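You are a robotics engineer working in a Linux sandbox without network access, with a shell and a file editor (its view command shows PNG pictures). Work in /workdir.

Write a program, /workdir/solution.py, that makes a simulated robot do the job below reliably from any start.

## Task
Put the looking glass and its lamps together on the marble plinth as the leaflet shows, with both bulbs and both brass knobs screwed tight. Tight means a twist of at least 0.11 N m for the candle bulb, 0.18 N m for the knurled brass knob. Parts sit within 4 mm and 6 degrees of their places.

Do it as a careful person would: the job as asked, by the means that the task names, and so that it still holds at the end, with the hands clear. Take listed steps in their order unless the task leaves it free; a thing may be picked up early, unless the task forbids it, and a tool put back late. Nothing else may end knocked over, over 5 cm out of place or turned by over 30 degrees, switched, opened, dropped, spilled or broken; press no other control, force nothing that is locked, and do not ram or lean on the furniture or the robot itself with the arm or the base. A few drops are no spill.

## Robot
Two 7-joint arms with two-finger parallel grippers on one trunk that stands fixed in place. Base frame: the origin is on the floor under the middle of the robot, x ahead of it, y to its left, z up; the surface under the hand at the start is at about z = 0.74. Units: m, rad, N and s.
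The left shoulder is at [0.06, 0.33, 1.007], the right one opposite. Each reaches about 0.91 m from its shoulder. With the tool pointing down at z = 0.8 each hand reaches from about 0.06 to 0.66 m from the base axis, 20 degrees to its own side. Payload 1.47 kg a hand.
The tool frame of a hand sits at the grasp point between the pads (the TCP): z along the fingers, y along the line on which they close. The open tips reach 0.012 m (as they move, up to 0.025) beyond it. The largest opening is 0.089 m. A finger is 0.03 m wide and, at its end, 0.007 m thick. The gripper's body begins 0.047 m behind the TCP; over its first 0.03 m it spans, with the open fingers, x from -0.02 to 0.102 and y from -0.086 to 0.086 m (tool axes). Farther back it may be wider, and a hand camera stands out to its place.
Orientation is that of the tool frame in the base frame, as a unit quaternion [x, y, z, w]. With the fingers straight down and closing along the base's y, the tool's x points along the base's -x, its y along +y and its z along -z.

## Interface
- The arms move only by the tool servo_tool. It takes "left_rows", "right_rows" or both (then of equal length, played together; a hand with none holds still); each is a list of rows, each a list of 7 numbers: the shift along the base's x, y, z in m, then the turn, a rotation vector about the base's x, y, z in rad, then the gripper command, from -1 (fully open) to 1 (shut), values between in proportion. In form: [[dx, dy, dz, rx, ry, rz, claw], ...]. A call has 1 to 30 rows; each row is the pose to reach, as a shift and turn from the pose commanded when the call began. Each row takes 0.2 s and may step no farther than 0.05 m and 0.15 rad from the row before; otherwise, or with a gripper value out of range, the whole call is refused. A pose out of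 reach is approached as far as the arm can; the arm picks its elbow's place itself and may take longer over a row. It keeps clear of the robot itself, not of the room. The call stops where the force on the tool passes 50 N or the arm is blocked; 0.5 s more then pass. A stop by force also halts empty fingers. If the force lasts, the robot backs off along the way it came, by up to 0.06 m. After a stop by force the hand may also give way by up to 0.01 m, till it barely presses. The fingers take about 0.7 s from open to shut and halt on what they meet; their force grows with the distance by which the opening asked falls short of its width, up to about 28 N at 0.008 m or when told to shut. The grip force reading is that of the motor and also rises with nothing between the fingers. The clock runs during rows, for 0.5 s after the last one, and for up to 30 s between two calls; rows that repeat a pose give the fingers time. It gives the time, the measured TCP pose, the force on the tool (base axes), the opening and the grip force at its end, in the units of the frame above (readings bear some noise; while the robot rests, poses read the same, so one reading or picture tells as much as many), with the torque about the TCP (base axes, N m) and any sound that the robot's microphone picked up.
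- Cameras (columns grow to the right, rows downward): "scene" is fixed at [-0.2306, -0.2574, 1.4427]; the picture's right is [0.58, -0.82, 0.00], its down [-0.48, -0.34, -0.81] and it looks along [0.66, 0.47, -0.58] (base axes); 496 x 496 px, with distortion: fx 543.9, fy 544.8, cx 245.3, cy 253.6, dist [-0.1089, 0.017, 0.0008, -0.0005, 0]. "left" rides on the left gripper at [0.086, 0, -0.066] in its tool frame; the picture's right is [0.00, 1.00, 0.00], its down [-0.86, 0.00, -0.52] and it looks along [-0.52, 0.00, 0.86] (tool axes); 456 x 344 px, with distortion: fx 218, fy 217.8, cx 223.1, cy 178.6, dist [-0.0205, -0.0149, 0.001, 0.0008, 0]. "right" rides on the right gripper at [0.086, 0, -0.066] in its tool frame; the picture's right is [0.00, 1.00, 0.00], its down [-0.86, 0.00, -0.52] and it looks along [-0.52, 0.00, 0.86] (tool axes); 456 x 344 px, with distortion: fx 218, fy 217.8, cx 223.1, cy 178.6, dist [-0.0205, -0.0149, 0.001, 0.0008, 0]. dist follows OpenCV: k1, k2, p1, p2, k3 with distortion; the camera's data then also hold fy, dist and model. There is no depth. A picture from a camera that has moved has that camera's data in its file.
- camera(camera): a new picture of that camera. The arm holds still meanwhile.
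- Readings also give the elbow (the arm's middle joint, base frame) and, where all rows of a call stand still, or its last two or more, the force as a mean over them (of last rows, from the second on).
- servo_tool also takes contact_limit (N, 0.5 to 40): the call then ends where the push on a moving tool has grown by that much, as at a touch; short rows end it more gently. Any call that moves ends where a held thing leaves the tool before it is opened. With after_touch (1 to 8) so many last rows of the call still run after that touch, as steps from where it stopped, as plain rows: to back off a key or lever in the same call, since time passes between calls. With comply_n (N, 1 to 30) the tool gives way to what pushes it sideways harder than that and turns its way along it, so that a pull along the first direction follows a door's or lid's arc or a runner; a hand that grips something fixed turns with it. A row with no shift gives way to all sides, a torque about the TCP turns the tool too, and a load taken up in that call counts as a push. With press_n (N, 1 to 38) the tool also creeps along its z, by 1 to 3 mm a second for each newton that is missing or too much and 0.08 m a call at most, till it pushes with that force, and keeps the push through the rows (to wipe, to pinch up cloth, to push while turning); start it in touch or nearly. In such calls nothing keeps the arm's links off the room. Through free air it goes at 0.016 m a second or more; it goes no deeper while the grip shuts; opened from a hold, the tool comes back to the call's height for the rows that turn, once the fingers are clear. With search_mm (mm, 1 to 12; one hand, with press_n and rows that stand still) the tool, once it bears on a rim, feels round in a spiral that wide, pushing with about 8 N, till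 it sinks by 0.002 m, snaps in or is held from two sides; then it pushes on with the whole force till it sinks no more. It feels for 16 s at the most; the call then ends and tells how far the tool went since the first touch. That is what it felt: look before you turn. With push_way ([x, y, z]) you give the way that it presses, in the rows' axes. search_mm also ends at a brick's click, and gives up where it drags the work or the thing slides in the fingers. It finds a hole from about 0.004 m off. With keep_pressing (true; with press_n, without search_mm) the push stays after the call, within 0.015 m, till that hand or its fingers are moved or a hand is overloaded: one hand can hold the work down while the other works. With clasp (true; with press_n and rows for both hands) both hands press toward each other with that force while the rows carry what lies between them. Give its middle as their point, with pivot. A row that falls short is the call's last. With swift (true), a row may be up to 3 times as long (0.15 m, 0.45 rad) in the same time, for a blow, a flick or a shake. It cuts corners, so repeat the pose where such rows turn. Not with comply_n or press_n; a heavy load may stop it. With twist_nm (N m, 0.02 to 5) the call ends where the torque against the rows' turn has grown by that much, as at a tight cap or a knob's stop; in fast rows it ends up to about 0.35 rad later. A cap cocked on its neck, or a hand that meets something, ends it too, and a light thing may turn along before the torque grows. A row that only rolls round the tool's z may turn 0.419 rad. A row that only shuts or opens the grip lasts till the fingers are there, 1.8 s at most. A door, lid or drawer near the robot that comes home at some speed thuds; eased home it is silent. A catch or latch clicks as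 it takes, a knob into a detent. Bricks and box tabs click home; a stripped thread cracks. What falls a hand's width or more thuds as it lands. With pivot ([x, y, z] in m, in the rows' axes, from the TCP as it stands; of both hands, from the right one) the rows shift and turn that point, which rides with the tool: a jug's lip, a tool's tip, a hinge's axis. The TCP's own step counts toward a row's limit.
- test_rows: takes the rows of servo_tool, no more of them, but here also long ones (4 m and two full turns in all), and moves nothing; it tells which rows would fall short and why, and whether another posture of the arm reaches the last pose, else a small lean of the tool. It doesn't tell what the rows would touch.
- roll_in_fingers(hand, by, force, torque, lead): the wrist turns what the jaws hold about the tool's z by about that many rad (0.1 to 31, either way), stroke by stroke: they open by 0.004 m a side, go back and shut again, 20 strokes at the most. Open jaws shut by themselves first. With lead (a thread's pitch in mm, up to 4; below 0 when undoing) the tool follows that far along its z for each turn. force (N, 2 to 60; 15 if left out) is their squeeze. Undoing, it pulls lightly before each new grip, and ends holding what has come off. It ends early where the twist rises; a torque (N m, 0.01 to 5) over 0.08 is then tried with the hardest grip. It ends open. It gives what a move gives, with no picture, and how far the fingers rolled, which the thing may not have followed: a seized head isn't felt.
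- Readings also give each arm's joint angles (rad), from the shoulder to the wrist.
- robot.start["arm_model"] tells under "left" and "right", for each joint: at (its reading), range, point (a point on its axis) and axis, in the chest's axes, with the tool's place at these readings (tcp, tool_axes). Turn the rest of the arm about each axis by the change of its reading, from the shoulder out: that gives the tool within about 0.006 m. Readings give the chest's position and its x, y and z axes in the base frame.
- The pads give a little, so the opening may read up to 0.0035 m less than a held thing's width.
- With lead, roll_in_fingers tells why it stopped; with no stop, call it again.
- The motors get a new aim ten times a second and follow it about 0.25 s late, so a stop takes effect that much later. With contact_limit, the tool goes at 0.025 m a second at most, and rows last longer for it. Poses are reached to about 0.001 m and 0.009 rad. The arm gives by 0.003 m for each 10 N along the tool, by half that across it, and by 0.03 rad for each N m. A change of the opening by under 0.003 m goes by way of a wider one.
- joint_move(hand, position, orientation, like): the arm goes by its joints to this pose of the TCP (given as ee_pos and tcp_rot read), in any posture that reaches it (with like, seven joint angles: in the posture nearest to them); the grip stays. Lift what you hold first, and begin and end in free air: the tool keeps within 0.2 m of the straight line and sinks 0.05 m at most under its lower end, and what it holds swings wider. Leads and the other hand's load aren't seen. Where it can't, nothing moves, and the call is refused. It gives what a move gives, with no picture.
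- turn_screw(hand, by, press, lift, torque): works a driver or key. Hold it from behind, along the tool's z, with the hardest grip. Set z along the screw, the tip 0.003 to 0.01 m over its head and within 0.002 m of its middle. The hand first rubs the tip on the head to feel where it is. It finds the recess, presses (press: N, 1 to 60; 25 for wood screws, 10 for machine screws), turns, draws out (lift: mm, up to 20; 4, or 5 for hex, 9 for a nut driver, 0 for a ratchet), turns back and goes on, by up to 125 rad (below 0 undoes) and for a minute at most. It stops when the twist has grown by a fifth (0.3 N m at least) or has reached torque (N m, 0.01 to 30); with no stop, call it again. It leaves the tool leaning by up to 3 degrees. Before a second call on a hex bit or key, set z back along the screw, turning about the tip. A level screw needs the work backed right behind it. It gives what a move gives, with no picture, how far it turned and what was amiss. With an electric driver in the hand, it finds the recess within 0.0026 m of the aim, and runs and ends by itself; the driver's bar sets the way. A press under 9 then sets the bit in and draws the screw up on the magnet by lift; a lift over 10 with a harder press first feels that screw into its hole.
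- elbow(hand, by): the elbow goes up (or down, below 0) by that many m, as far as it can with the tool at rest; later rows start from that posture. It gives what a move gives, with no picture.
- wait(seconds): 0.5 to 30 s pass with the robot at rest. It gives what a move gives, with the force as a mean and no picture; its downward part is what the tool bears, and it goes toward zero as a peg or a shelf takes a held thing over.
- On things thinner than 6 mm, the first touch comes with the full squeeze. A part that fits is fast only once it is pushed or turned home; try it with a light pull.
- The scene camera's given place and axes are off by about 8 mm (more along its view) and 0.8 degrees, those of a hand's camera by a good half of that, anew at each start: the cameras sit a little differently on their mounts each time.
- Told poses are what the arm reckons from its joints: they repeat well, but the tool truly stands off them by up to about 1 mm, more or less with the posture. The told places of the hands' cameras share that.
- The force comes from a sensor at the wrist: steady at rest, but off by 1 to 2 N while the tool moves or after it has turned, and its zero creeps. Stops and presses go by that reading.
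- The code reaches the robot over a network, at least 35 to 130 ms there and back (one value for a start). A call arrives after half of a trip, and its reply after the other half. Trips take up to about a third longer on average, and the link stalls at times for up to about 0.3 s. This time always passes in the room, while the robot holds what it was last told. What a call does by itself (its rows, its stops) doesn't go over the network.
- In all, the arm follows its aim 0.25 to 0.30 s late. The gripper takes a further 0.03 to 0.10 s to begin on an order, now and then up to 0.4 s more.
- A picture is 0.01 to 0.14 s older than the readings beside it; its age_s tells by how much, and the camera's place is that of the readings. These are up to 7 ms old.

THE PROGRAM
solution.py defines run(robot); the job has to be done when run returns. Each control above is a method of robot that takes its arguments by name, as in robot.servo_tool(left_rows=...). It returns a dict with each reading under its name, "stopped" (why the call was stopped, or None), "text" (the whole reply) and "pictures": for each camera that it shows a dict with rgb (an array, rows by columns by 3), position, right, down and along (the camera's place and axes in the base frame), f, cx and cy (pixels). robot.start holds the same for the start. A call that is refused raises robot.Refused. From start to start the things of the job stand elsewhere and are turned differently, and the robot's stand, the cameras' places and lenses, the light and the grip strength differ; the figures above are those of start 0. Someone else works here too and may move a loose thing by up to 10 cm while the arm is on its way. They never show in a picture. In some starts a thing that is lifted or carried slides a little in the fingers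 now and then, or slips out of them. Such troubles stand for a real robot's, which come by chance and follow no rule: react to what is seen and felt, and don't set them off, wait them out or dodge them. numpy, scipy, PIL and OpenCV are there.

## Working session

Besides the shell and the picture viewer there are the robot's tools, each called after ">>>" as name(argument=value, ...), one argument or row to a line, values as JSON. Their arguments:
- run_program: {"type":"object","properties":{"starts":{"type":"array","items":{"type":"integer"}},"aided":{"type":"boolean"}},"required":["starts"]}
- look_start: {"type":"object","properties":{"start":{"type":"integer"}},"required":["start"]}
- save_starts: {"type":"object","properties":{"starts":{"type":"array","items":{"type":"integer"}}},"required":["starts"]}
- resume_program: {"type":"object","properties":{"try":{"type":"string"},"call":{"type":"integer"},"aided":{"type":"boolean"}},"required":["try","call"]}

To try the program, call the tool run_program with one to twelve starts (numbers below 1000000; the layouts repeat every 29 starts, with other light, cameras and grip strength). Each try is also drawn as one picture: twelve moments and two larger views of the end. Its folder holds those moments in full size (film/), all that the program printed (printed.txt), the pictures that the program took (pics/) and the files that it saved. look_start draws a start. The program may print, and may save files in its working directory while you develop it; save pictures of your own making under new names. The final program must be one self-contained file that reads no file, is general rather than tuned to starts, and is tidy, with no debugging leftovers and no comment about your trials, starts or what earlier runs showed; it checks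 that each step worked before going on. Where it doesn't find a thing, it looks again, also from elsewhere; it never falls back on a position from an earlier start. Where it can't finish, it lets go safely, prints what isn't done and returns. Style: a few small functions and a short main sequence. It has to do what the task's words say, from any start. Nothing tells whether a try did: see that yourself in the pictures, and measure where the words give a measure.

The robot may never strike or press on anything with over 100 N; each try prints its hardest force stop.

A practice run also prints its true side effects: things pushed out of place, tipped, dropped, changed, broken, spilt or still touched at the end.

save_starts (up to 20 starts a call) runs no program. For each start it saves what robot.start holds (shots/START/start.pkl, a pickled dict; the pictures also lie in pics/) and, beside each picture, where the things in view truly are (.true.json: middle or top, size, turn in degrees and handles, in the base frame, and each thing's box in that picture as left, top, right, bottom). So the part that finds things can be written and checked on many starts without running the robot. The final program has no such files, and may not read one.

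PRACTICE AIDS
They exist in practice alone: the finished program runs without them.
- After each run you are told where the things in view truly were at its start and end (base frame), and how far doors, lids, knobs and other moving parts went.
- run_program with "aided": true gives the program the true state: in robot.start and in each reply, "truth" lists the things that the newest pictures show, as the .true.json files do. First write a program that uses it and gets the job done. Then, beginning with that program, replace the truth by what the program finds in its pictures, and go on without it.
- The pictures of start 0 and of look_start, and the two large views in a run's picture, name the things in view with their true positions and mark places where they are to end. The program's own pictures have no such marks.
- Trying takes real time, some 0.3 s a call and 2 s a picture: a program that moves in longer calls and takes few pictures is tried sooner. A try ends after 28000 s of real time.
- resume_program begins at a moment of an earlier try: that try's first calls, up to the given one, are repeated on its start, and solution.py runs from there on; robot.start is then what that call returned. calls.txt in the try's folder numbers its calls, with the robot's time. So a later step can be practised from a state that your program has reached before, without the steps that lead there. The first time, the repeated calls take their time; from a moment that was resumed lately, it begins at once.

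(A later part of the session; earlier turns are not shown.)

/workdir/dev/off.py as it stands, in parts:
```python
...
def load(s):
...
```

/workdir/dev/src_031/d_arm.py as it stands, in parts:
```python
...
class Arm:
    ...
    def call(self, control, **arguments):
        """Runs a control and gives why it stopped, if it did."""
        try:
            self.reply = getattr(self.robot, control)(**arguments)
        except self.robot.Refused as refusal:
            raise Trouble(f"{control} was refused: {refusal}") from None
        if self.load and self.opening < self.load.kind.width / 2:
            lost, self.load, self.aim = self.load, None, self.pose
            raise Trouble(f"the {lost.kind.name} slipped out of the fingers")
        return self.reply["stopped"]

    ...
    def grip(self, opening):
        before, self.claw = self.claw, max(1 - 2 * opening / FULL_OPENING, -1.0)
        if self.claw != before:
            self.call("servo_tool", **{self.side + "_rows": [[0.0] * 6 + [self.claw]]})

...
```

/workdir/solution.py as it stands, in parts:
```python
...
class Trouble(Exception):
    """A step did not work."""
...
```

```bash
cd /workdir && cat src/a_base.py src/b_see.py
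```

```text
"""Puts the looking glass and its lamps together on the marble plinth, in the leaflet's order.

The hand cameras find the parts by colour and outline. A part that lies down, or that the left hand
cannot take from above, is first stood on a free spot; the left hand then fits it by feel.
Poses are 4x4 matrices in the base frame. A part's frame is at its foot, with z along its axis.
"""
import itertools
import re
from contextlib import suppress
from dataclasses import dataclass
from functools import cache, cached_property, partial

import cv2
import numpy as np
from scipy import ndimage
from scipy.spatial import ConvexHull, KDTree
from scipy.spatial.transform import Rotation


class Trouble(Exception):
    """A step did not work."""


# ---------------------------------------------------------------- poses

def shift(x=0.0, y=0.0, z=0.0):
    pose = np.eye(4)
    pose[:3, 3] = x, y, z
    return pose


def twist(step):
    """The pose for a shift and a rotation vector."""
    pose = shift(*step[:3])
    pose[:3, :3] = cv2.Rodrigues(np.array(step[3:], float))[0]
    return pose


def turn(x=0.0, y=0.0, z=0.0):
    return twist(np.r_[0, 0, 0, np.radians([x, y, z])])


def gap(start, end):
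    """The shift and rotation vector from one pose to another."""
    return np.r_[end[:3, 3] - start[:3, 3], Rotation.from_matrix(end[:3, :3] @ start[:3, :3].T).as_rotvec()]


def moved(pose, step):
    return shift(*pose[:3, 3]) @ twist(step) @ shift(*-pose[:3, 3]) @ pose


def apply(pose, points):
    return points @ pose[:3, :3].T + pose[:3, 3]


def heading(vector):
    return np.degrees(np.arctan2(vector[1], vector[0]))


def lean(pose):
    return np.degrees(np.arccos(np.clip(pose[2, 2], -1, 1)))


inv, norm = np.linalg.inv, np.linalg.norm
DOWN = turn(x=180)


# ---------------------------------------------------------------- shapes

def box(x, y, z):
    """The corners of a box; each span is a half width or a (low, high) pair, in mm."""
    return np.array(list(itertools.product(*[(-s, s) if np.isscalar(s) else s for s in (x, y, z)]))) / 1000


def lathe(*rings, y=0):
    """Points on a round body, from (height, radius) pairs in mm."""
    angles = np.radians(np.arange(0, 360, 12))
    return np.array([(r * np.cos(a), y + r * np.sin(a), h) for h, r in rings for a in angles]) / 1000


def distance(faces, points):
    """How far points are, at least, from a convex body; below 0 inside it."""
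    return (points @ faces[:, :3].T + faces[:, 3]).max(-1)


def faces_of(piece):
    return np.unique(ConvexHull(np.r_[piece, piece - [0, 0, 1e-4]]).equations.round(5), axis=0)


GREEN, GREY, WHITE, CREAM, PINK, TAN, BRASS, WOOD, RUST = (1 << i for i in range(9))
TABLE, FELT, MARBLE = 0.740, 0.748, 0.778


@dataclass(eq=False)
class Kind:
    """The shape and looks of a kind of thing, and how it is held."""
    name: str
    colours: list       # of each piece; 0 where only its edges tell
    pieces: list        # convex, the main one first
    width: float = 0    # between the fingers
    hold: float = 0     # height of the TCP over the foot when it is held from above
    waist: float = 0    # height of the pads when it is held from the side
    symmetry: int = 15  # a turn about its axis, in degrees, that leaves it the same

    @property
    def gape(self):
        return self.width + 0.018

    @property
    def points(self):
        return np.vstack(self.pieces)

    @cached_property
    def faces(self):
        return [faces_of(piece) for piece in self.pieces]

    def distance(self, points):
        return np.min([distance(faces, points) for faces in self.faces], 0)

    @cached_property
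    def cloud(self):
        """Points all over its surface."""
        spans = [np.linspace(a, b, int((b - a) / 0.007) + 2) for a, b in zip(self.points.min(0), self.points.max(0))]
        points = np.array(list(itertools.product(*spans)))
        return np.r_[points[abs(self.distance(points) + 0.002) < 0.003], self.points[::3]]

    @property
    def main_pieces(self):
        """Those that have the main colour."""
        return self.pieces[:self.colours.count(self.colours[0])]

    @cached_property
    def middle(self):
        points = np.vstack(self.main_pieces)
        return (points.min(0) + points.max(0)) / 2


PLINTH = Kind("plinth", [WHITE] + [0, 0, 0] * 2, [box(45, 170, 0)] + [piece for s in (1, -1) for piece in (
    box(10.4, (74 * s - 10.4, 74 * s + 10.4), 0), lathe((0, 31), (3, 31), y=134 * s),
    lathe((10, 11.8), (30, 11.8), y=134 * s))])
SOCKETS = Kind("sockets", [BRASS, BRASS], [lathe((38, 31), (46, 31), y=y) for y in (134, -134)])
BULB = Kind("bulb", [CREAM | WHITE, 0], [
    lathe((18.5, 7.8), (25, 11.1), (35, 14.7), (45, 16.9), (52, 17.3), (62, 16.6), (68, 15.3), (75, 12.9),
          (85, 8.3), (92, 2.4)),
    lathe((0, 3.5), (3, 6.3), (18.5, 6.7))], 0.035, 0.063, 0.052)
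SHADE = Kind("shade", [PINK], [lathe((0, 27), (115, 27))], 0.054, 0.105, 0.065)
POST = Kind("post", [WOOD, BRASS | TAN], [box(10, 10, (0, 174)), lathe((174, 3), (200, 3))], 0.020, 0.168, 0.090, 360)
PANE = Kind("pane", [0, 0], [box(69, 3.2, (150, 150)), box(69, 3, (0, 150))], 0.006, 0.140, 0, 180)
STAND = Kind("stand", [TAN | BRASS], [box(45, 18, (0, 24))])
RAIL = Kind("rail", [WOOD], [box(90, 12, (0, 16))], 0.024, 0.027, 0, 180)
KNOB = Kind("knob", [BRASS, BRASS], [lathe((12, 10), (14.5, 13), (23, 13), (27.5, 7), (29.3, 1)),
                                     lathe((0, 8.2), (12, 8.2))], 0.026, 0.035, 0.020)
ROUND = BULB, SHADE, KNOB


@cache
def hand(opening):
    """The fingers, knuckles, body and camera of a hand, in its tool frame."""
    half = opening * 500
    tip = 25 - 13 * (half / 44.5) ** 3
    finger = np.r_[box(15, (half, half + 7), (tip, tip)), box(15, (half, half + 14), (tip - 46, tip - 8))]
    knuckle = np.r_[box(15, (half, half + 20), (tip - 42, tip - 42)), box(20, (0, half + 45), (-80, -47))]
    return Kind("hand", [], [finger, finger * [1, -1, 1], knuckle, knuckle * [1, -1, 1], box(40, 55, (-280, -80)),
                             box((-70, -40), 20, (-150, -100)), box((40, 105), 20, (-100, -47))])


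# ---------------------------------------------------------------- seeing

# Colours with their log(red / green) and log(blue / green), against white.
COLOURS, TINTS = map(np.array, zip(
    (GREEN, (-0.175, -0.03)), (GREY, (-0.05, 0.06)), (WHITE, (0, 0)), (CREAM, (0, -0.06)), (CREAM, (0.02, -0.12)),
    (PINK, (0.06, 0.02)), (PINK, (0.16, -0.02)), (TAN, (0.12, -0.22)), (TAN, (0.19, -0.33)), (BRASS, (0.04, -0.25)),
    (BRASS, (0.12, -0.45)), (BRASS, (0.2, -0.8)), (WOOD, (0.26, -0.16)), (WOOD, (0.37, -0.36)),
    (RUST, (0.56, -0.36))))


def nearest_tint(tints):
    return (tints @ TINTS.T - (TINTS ** 2).sum(1) / 2).argmax(-1)


def white_point(tints):
    """A camera's colour cast: roughly from the felt, then from felt, table and marble together."""
    white = np.median(tints[tints[:, 0] < np.percentile(tints[:, 0], 12)], 0) - TINTS[0]
    for _ in range(6):
        index = nearest_tint(tints - white)
        white = np.mean([np.median(tints[index == i], 0) - TINTS[i] for i in range(3) if (index == i).any()], 0)
    return white


class View:
    """A picture of a hand camera, with the colour of each pixel (0 where the fingers hide it)."""

    def __init__(self, arm, picture):
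        self.arm, self.tool = arm, arm.pose
        self.lens = np.array([picture["f"], picture["fy"]]), np.array([picture["cx"], picture["cy"]]), picture["dist"]
        rgb = picture["rgb"].astype(np.float32)
        self.image = np.sqrt(cv2.GaussianBlur(rgb, (0, 0), 0.6))
        logs = np.log(cv2.GaussianBlur(rgb, (0, 0), 1) + 4)
        tints = logs[..., ::2] - logs[..., 1:2]
        if arm.white is None:
            arm.white = white_point(tints[logs[..., 1] > 3.6])
        self.colours = COLOURS[nearest_tint(tints - arm.white)].astype(np.uint16)
        for piece in hand(arm.opening).pieces[:4]:
            hull = cv2.convexHull(self.project(apply(self.tool, piece)).astype(np.int32))
            cv2.polylines(cv2.fillConvexPoly(self.colours, hull, 0), [hull], True, 0, 5)
        self.colours[[0, -1]] = self.colours[:, [0, -1]] = 0

    @property
    def pose(self):
        return self.tool @ self.arm.mount

    def project(self, points):
        focal, centre, (k1, k2, p1, p2, _) = self.lens
        local = apply(inv(self.pose), points)
        x, y = local[:, :2].T / np.maximum(local[:, 2], 0.005)
        r = np.minimum(x * x + y * y, 2.6)
        bend = 1 + k1 * r + k2 * r * r + np.clip(2 * p1 * y + 2 * p2 * x, -0.1, 0.1)
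        return np.c_[x * bend + p2 * r, y * bend + p1 * r] * focal + centre

    def colours_at(self, pixels):
        at = np.clip(pixels + 0.5, 0, np.array(self.colours.shape[::-1]) - 1).astype(int)
        return self.colours[at[..., 1], at[..., 0]]


def outline(view, kind, pose):
    """Points along a thing's outline in a view: their places, pixels, outward normals and pieces."""
    found = []
    for i, piece in enumerate(kind.pieces):
        corners = apply(pose, piece)
        pixels = view.project(corners)
        ring = cv2.convexHull(pixels.astype(np.float32), returnPoints=False)[:, 0]
        ring = np.r_[ring, ring[0]]
        sides = np.diff(pixels[ring], axis=0)
        ends = np.r_[0, np.cumsum(norm(sides, axis=1))]
        at = np.linspace(0, ends[-1], int(np.clip(ends[-1] / 2, 8, 150)) + 2)[1:-1]
        along = sides[np.searchsorted(ends, at) - 1]
        found.append((np.stack([np.interp(at, ends, c) for c in corners[ring].T], 1),
                      along[:, ::-1] * [1, -1] / (norm(along, axis=1)[:, None] + 1e-9), np.full(len(at), i)))
    points, normals, pieces = map(np.concatenate, zip(*found))
    pixels, main = view.project(points), pieces == 0
    keep = main | (kind is PLINTH) | ((pixels @ normals[main].T - (pixels * normals)[main].sum(1)).max(1) > 1)
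    return points[keep], pixels[keep], normals[keep], pieces[keep]


def edges(view, kind, pose, reach):
    """Looks across the outline for the edge: places, pixels per metre of shift, misses in pixels, weights."""
    points, pixels, normals, pieces = outline(view, kind, pose)
    steps = np.arange(-reach - 2, reach + 2.1, 0.5)
    across = (pixels[:, None] + normals[:, None] * steps[:, None]).astype(np.float32)
    colours, wanted = view.colours_at(across), np.array(kind.colours)[pieces, None]
    own = colours & wanted > 0
    slope = norm(np.gradient(cv2.remap(view.image, across, None, cv2.INTER_CUBIC), axis=1), axis=2)
    peak = (slope >= np.roll(slope, 1, 1)) & (slope >= np.roll(slope, -1, 1))
    suits = np.where(wanted > 0, (0.2 + own[:, :-8]) * (1.3 - own[:, 8:]), 1)
    merit = (slope * peak * np.exp(-(steps / reach) ** 2))[:, 4:-4] * suits
    best = merit.argmax(1) + 4
    before, top, after = (slope[np.arange(len(best)), best + i] for i in (-1, 0, 1))
    misses = steps[best] + np.clip((after - before) / (8 * top - 4 * before - 4 * after + 1e-6), -0.25, 0.25)
    rates = np.stack([((view.project(points + d) - pixels) * normals).sum(1) * 1e4 for d in np.eye(3) / 1e4], 1)
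    return points, rates, misses, np.clip(merit.max(1) / 0.4, 0.01, 1) * (colours > 0).all(1)


def pixel_rates(pose, points, rates):
    """How fast outline points cross their edges as a pose moves along its own six axes."""
    return np.c_[rates @ pose[:3, :3], np.cross(points - pose[:3, 3], rates) @ pose[:3, :3]]


def solve(rows, misses, weights, scale, damping):
    """Least squares that gives little weight to outliers."""
    step = np.zeros(rows.shape[1])
    for spread in (3 * scale, 2 * scale, scale, scale):
        weighted = rows.T * (weights / (1 + ((rows @ step - misses) / spread) ** 2))
        step = np.linalg.solve(weighted @ rows + np.diag(damping), weighted @ misses)
    return step


DAMPING = np.array([3e4, 3e4, 3e4, 30, 30, 30])
SLIDE, FREE = [0, 1, 5], [0, 1, 2, 3, 4, 5]


def fit(views, kind, pose, axes, reaches=(8, 6, 4, 3, 2, 2)):
    """Moves a pose along some of its six axes until a thing's outline lies on the edges."""
    for reach in reaches:
        points, rates, misses, weights = map(np.concatenate, zip(*[edges(v, kind, pose, reach) for v in views]))
        rows = pixel_rates(pose, points, rates)[:, axes]
        pose = pose @ twist(solve(rows, misses, weights, reach / 4, DAMPING[axes]) @ np.eye(6)[axes])
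    return pose


def calibrate(views, plinth):
    """Fits the plinth's pose and the way the camera sits on the hand to views of one hand."""
    for reach in (12, 10, 8, 6, 4, 3, 2, 2, 2):
        found = []
        for view in views:
            points, rates, misses, weights = edges(view, PLINTH, plinth, reach)
            rows = np.c_[pixel_rates(plinth, points, rates)[:, SLIDE], -pixel_rates(view.pose, points, rates)]
            found.append((rows, misses, weights))
        step = solve(*map(np.concatenate, zip(*found)), reach / 4, DAMPING[SLIDE + FREE])
        plinth = plinth @ twist([*step[:2], 0, 0, 0, step[2]])
        views[0].arm.mount = views[0].arm.mount @ twist(step[3:])
    return plinth


def likeness(views, kind, pose):
    """From 0 to 1: how much of the outline lies on an edge, with each piece's colour inside it and not outside."""
    sharp, bounded, pieces = [], [], []
    for view in views:
        _, rates, misses, weights = edges(view, kind, pose, 4)
        _, pixels, normals, piece = outline(view, kind, pose)
        slack, own, seen = 0.7 + norm(rates, axis=1) / 2000, np.array(kind.colours)[piece], weights > 0
        inner, outer = (view.colours_at(pixels + normals * k * slack[:, None]) for k in (-1.7, 3.5))
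        sharp += list((np.minimum(2 * weights, 1) * np.exp(-(misses / slack) ** 2))[seen])
        bounded += list((inner & (GREY | WHITE) > 0 if kind is PANE else (inner & own > 0) & (outer & own == 0))[seen])
        pieces += list(piece[seen])
    main, second, *_ = (np.bincount(pieces + [9], bounded + [0]) + 0.6) / (np.bincount(pieces + [9]) + 2)
    coloured = main ** 2 if kind is PANE else min(1, 0.3 + main) * (min(1, second / 0.3) if kind is POST else 1)
    return sum(sharp) / (len(sharp) + 5) * coloured
```

```bash
cd /workdir && cat src/c_find.py; cat dev/hooks.py | head -80
```

```text
# ---------------------------------------------------------------- finding

CELL, LEVELS = 0.006, np.arange(0.008, 0.27, 0.008)


@dataclass(eq=False)
class Part:
    """A thing at a pose."""
    kind: Kind
    pose: np.ndarray
    score: float = 1        # how well the views bear the pose out
    hemmed: bool = False    # whether something beside it keeps the fingers from their full depth

    @property
    def place(self):
        return apply(self.pose, self.kind.middle)[:2]

    @property
    def cloud(self):
        return apply(self.pose, self.kind.cloud)


def floor_under(steps, points):
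    """The height under points of the table and the steps on it: the felt and the marble, as (side faces, rise)."""
    return TABLE + sum(rise * np.clip(0.5 - 100 * distance(faces, points), 0, 1) for faces, rise in steps)


def votes(views, steps, low, high):
    """A grid of cells over the table between two corners, and the colour that each view shows at each."""
    grid = np.stack(np.meshgrid(*[np.arange(a, b, CELL) for a, b in zip(low, high)], LEVELS, indexing="ij"), -1)
    grid[..., 2] += floor_under(steps, grid[:, :, :1])
    return grid, np.array([v.colours_at(v.project(grid.reshape(-1, 3))).reshape(grid.shape[:3]) for v in views])


def share(seen, colour):
    """From 0 to 1 for each cell: how well the views agree that it has this colour."""
    return np.clip((seen & colour > 0).sum(0) / np.maximum((seen > 0).sum(0), 2.4) * 2.5 - 1.1, 0, 1)


def find_felt(grid, seen):
    """The side faces of the felt board."""
    green = ndimage.binary_closing(ndimage.binary_opening(share(seen, GREEN)[..., 0] > 0.5), iterations=5)
    patches = ndimage.label(green)[0]
    cells = grid[patches == np.bincount(patches[green]).argmax(), 0, :2]
    middle, (depth, width), yaw = cv2.minAreaRect(np.float32(cells))
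    return faces_of(apply(shift(*middle) @ turn(z=yaw), box(500 * depth + 14, 500 * width + 14, 9000)))


def rests(kind, yaws):
    """The ways in which a thing may stand or lie, its middle over the origin."""
    ways = [turn(z=yaw) for yaw in ([0] if kind in ROUND else yaws)]
    if kind.waist:
        ways += [turn(z=yaw) @ turn(y=90) for yaw in yaws]
    if kind is KNOB:
        ways.append(DOWN)
    return [shift(*-apply(way, kind.middle)[:2], -apply(way, kind.points)[:, 2].min(initial=0)) @ way for way in ways]


def stencil(kind, rest):
    """Weights for the cells around a resting thing: above 0 on its footprint, below 0 on a ring round it."""
    inside = np.zeros((71, 71))
    for piece in kind.main_pieces:
        cv2.fillConvexPoly(inside, cv2.convexHull((apply(rest, piece)[:, :2] / CELL + 35.5).astype(np.int32)), 1)
    around = cv2.dilate(inside, np.ones((7, 7))) - cv2.dilate(inside, np.ones((3, 3)))
    return (inside / inside.sum() - around / around.sum()).T


def blobs(grid, seen, kind, vacant=1):
    """Yields, best first, the places and yaws at which a patch of the thing's colour has its footprint."""
    best, yaws = np.zeros((2, *grid.shape[:2]))
    own = ndimage.white_tophat(share(seen, kind.colours[0]), (14, 14, 1)) * vacant
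    for yaw in range(0, 180, 9):
        for rest in rests(kind, [yaw]):
            heights = apply(rest, kind.pieces[0])[:, 2]
            levels = abs(LEVELS - heights.mean()) < 0.005 + np.ptp(heights) / 4
            match = cv2.filter2D(own[..., levels].mean(2), -1, stencil(kind, rest))
            yaws[match > best] = yaw
            best = np.maximum(best, match)
    while best.max() > 0.2:
        at = np.unravel_index(best.argmax(), best.shape)
        yield grid[at][0, :2], yaws[at]
        best[norm(grid[..., 0, :2] - grid[at][0, :2], axis=2) < 0.035] = 0


def rated(views, steps, kind, pose):
    """A part at a pose; its score is its likeness, less where it would float or sink."""
    points = apply(pose, kind.points)
    over_floor = (points[:, 2] - floor_under(steps, points)).min()
    return Part(kind, pose, likeness(views, kind, pose) / (1 + (over_floor / 0.012) ** 2))


def settle(views, steps, kind, pose):
    """Fits a part both freely and flat on the floor; flat wins unless it looks clearly less like the views."""
    free = rated(views, steps, kind, fit(views, kind, pose, FREE, (6, 4, 3, 2)))
    middle, up = apply(free.pose, kind.middle), abs(free.pose[2, :3]).argmax()
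    if up != 2 and kind in ROUND:
        return free
    righting = Rotation.align_vectors([0, 0, free.pose[2, up]], free.pose[:3, up])[0]
    flat = twist([0, 0, 0, *righting.as_rotvec()]) @ free.pose
    floor = min((TABLE, FELT, MARBLE), key=lambda z: abs(floor_under(steps, middle) - z))
    flat = shift(*(middle - apply(flat, kind.middle))[:2], floor - apply(flat, kind.points)[:, 2].min()) @ flat
    flat = rated(views, steps, kind, fit(views, kind, flat, [(up + 1) % 3, (up + 2) % 3, up + 3], (5, 3, 2, 2)))
    return flat if flat.score > 0.8 * free.score else free


def best_part(views, steps, kind, place, yaw, guesses=()):
    """The likeliest way in which a thing may stand or lie near a place."""
    turns = {PANE: (-9, 0, 9), KNOB: range(0, 360, 60), BULB: range(0, 360, 90), POST: (0, 45, 180)}.get(kind, [0])
    point = np.array([[*place, MARBLE]])
    views = sorted(views, key=lambda v: norm(v.pose[:3, 3] - point) + (v.colours_at(v.project(point))[0] == 0))[:6]
    spot = shift(*place, floor_under(steps, point[0]))
    poses = [fit(views, kind, spot @ rest, [0, 1, 2, 5], (10, 7, 5)) for rest in rests(kind, yaw + np.array(turns))]
    parts = [settle(views, steps, kind, pose) for pose in [*guesses, *poses]]
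    return max(parts, key=lambda part: part.score + 0.05 * (lean(part.pose) < 1))


def find_parts(views, steps, grid, seen, kinds, expected, known):
    """The parts of these kinds that the views show on a grid, likeliest first and each clear of all others."""
    parts, found = [settle(views, steps, part.kind, part.pose) for part in expected], []
    taken = np.vstack([p.cloud[p.cloud[:, 2] > MARBLE + 0.002] if p.kind is PLINTH else p.cloud for p in known])
    vacant = KDTree(taken[:, :2]).query(grid[:, :, :1, :2], distance_upper_bound=CELL)[0] > CELL
    for kind in kinds:
        seeds = itertools.islice(blobs(grid, seen, STAND if kind is PANE else kind, vacant), 8)
        parts += [best_part(views, steps, kind, *seed) for seed in seeds]
    for part in sorted(parts, key=lambda p: -p.score * (2 if p.kind is POST else 1)):
        middle = apply(part.pose, part.kind.middle)
        if part.score > 0.3 and all(p.kind.distance(apply(inv(p.pose), middle)) > 0.006 for p in known + found):
            found.append(part)
    return found


def face_groove(views, part):
    """Turns an upright post's frame so that its groove, the darkest of four notches in its top, is toward -y."""
    def brightness(pose):
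        notch = apply(pose, box(2, (-8.5, -7), (174, 174)))
        return sum(cv2.remap(v.image, np.float32([v.project(notch)]), None, cv2.INTER_LINEAR).mean() for v in views)
    if part.kind is POST and lean(part.pose) < 12:
        part.pose = min((part.pose @ turn(z=yaw) for yaw in range(0, 360, 90)), key=brightness)


# ================================================================ DEV HOOKS
import sys as _sys, pickle as _pk, time as _time, traceback as _tb, os as _os
np.set_printoptions(precision=4, suppress=True, linewidth=220)
cv2.setNumThreads(1)
_S = dict(truth=[], n=0, t=0, calls=0, troubles=0, cap=4500, log=None)
def _log(*a): print(f"[{_S['t']:.0f}|c{_S['calls']}|v{_S['n']}]", *a, file=_S['log'])
def _mid(kind, pose):
    P = kind.points; return apply(pose, (P.min(0) + P.max(0)) / 2)
def _cmp(kind, pose):
    c = _mid(kind, pose); T = [t for t in _S['truth'] if t['name'].endswith(kind.name) and 'centre' in t]
    s = f"{kind.name}@{c.round(4)} lean {lean(pose):.1f}"
    if not T: return s
    t = min(T, key=lambda t: norm(t['centre'] - c))
    return s + f" ERR {((c - t['centre']) * 1000).round(1)} true tilt {t.get('tilt')}" + (f" yaw {heading(pose[:,0]):.1f}/{t.get('yaw')}" if kind not in ROUND else '')
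def _wrap(owner, name, after=None, before=None):
    f = owner[name] if isinstance(owner, dict) else getattr(owner, name)
    def g(*a, **k):
        b = before(*a, **k) if before else None
        r = f(*a, **k)
        if after: after(r, b, *a, **k)
        return r
    if isinstance(owner, dict): owner[name] = g
    else: setattr(owner, name, g)
class _Cut(BaseException): pass
class _Robot:
    def __init__(s, r): s.r = r; s.start = r.start; s.Refused = r.Refused
    def __getattr__(s, n):
        def f(**k):
            _S['calls'] += 1
            if _time.time() - _S['t0'] > _S['cap'] or _S['troubles'] > 12: raise _Cut()
            try: r = getattr(s.r, n)(**k)
            except s.r.Refused as e: _log('REFUSED', n, str(k)[:300], e); raise
            if n == 'camera': _S['truth'] = r.get('truth') or []; _S['pic'] = r['pictures'][k['camera']]
            else:
                _S['t'] = r['t']; h = k.get('hand') or ('left' if 'left_rows' in k else 'right' if 'right_rows' in k else None)
                if h: print(_S['calls'], n, h, r['t'], r[h+'_ee_pos'], 'F', r[h+'_force'], 'M', r[h+'_moment'], 'w', r[h+'_gripper_width'], r[h+'_finger_force'], 'q', r[h+'_joint angles'], 'el', r[h+'_elbow'], r['stopped'] or '', file=_S['raw'])
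                extra = [x for x in r['text'].split('\n') if not x.startswith(('t:', 'left_', 'right_', 'chest', 'head', 'stops so far', 'hardest')) and 'joints allow' not in x and "row's line" not in x]
                if extra: _log('   ', n, h, extra)
            return r
        return f
def _look(v, b, arm):
    tag = [f.name for f in _tb.extract_stack() if f.name not in ('g', '_look', '<listcomp>')][-2:]
    _pk.dump(dict(n=_S['n'], call=_S['calls'], t=_S['t'], tag='/'.join(tag), hand=arm.side, T=arm.pose, w=arm.opening, mount=arm.mount, white=arm.white, truth=_S['truth'],
                  load=arm.load and (arm.load.kind.name, arm.load.pose), pic={**{k: x for k, x in _S['pic'].items() if k != 'rgb'}, 'png': cv2.imencode('.png', _S['pic']['rgb'])[1]}), _S['views']); _S['views'].flush(); _S['n'] += 1
def _state(b): _pk.dump(dict(n=_S['n'], felt=b.felt, steps=b.steps, clutter=b.clutter, plinth=b.plinth, loose=[(p.kind.name, p.pose, p.score) for p in b.loose], fitted=[(p.kind.name, p.pose) for p in b.fitted]), _S['states']); _S['states'].flush()
_G = globals()
_wrap(Arm, 'look', _look)
_wrap(Bench, 'notice', lambda r, old, b, *a: ([_log('  found', f'{p.score:.2f}', _cmp(p.kind, p.pose)) for p in b.loose if p not in old], _state(b)), lambda b, *a: list(b.loose))
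_wrap(Bench, 'survey', before=lambda *a: _log('SURVEY'))
_wrap(_G, 'calibrate', lambda r, b, views, p: _log('calib', views[0].arm.side, r[:3, 3], f'{heading(r[:,0]):.2f}', f'like {likeness(views, PLINTH, r):.2f}'))
_wrap(_G, 'move', before=lambda b, k, g, n: _log('== MOVE', k.name, None if g is None else g[:3, 3], f'real {_time.time()-_S["t0"]:.0f} cpu {_time.process_time():.0f}'))
_wrap(_G, 'plan', lambda r, _, b, room, part, goal: _log('  plan', r[0].side, f'pick {r[1].grasp[:2,3].round(3)} yaw {heading(r[1].grasp[:,0]):.0f} tilt {lean(r[1].grasp@DOWN):.0f} c {room.crowding(r[1].grasp, part.kind.width+SLACK):.1f} ->', r[1].target[:3, 3].round(3), f'lean {lean(r[1].target):.0f}', 'FINAL' if r[1].final else '', 'HEMMED' if part.hemmed else ''))
_wrap(_G, 'approach', lambda r, _, b, room, arm, part, g, views: _log('  approach', 'REPLAN' if r is None else '', _cmp(part.kind, part.pose), 'like', [round(float(likeness([v], part.kind, part.pose)), 2) for v in views[-2:]]))
_wrap(_G, 'lower', lambda r, _, arm, *a, **k: _log(f'  lower -> {r*1000:.1f}', arm.reply[arm.side + '_force']))
_wrap(_G, 'screw_in', lambda r, z, arm, *a: _log('  screw ->', r, f'dz {(arm.pose[2,3]-z)*1000:.1f}'), lambda arm, *a: arm.pose[2, 3])
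def _fitted(p, _, views, kind, goal, axes, *a):
    if axes == [0, 1]: _log('  confirm', f'{likeness(views, kind, p):.2f}', (gap(goal, p)[:3] * 1000).round(1), 'goal', _cmp(kind, goal))
_wrap(_G, 'fit', _fitted)
_wrap(_G, 'square_frame', before=lambda b: _log('  SQUARE', [(t['name'][-4:], t['centre'], t['yaw'], t['tilt']) for t in _S['truth'] if t['name'][-4:] in ('post', 'rail')]))
def assemble(b, _f=assemble):
    _S['bench'] = b
    try: _f(b)
    except Exception: _log('Error', _tb.format_exc()); raise
_oi = Trouble.__init__
Trouble.__init__ = lambda s, *a: (_oi(s, *a), _log('TROUBLE', *a), _S.update(troubles=_S['troubles'] + 1))[0]
_run = run
def run(robot):
    _S.update(log=open('log.txt', 'w', buffering=1), raw=open('raw.txt', 'w', buffering=1), views=open('views.pkl', 'wb'), states=open('states.pkl', 'wb'), t0=_time.time())
    _sys.stdout = _S['log']
    try: _run(_Robot(robot))
    except _Cut: _log('CUT')
    except Exception: _log(_tb.format_exc())
    _log('END', f'real {_time.time()-_S["t0"]:.0f} cpu {_time.process_time():.0f}')
```

```bash
cd /workdir && python - <<'E'
p='src/d_arm.py'; s=open(p).read()
a="""            lost, self.load, self.aim = self.load, None, self.pose
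            raise Trouble(f"the {lost.kind.name} slipped out of the fingers")
"""
b="""            lost, self.load, self.aim = self.load.kind, None, self.pose
            self.grip(lost.width)
            raise Trouble(f"the {lost.name} slipped out of the fingers")
"""
assert s.count(a)==1
open(p,'w').write(s.replace(a,b))
E
sh dev/build.sh final && grep -nE "open\(|pickle|truth|HOOK|import " solution.py; awk 'length>120' solution.py | wc -l; cp -r src dev/src_032; cp solution.py dev/solution_032.py
```

```text
1238 solution.py
7:import itertools
8:import re
9:from contextlib import suppress
10:from dataclasses import dataclass
11:from functools import cache, cached_property, partial
13:import cv2
14:import numpy as np
15:from scipy import ndimage
16:from scipy.spatial import ConvexHull, KDTree
17:from scipy.spatial.transform import Rotation
0
```

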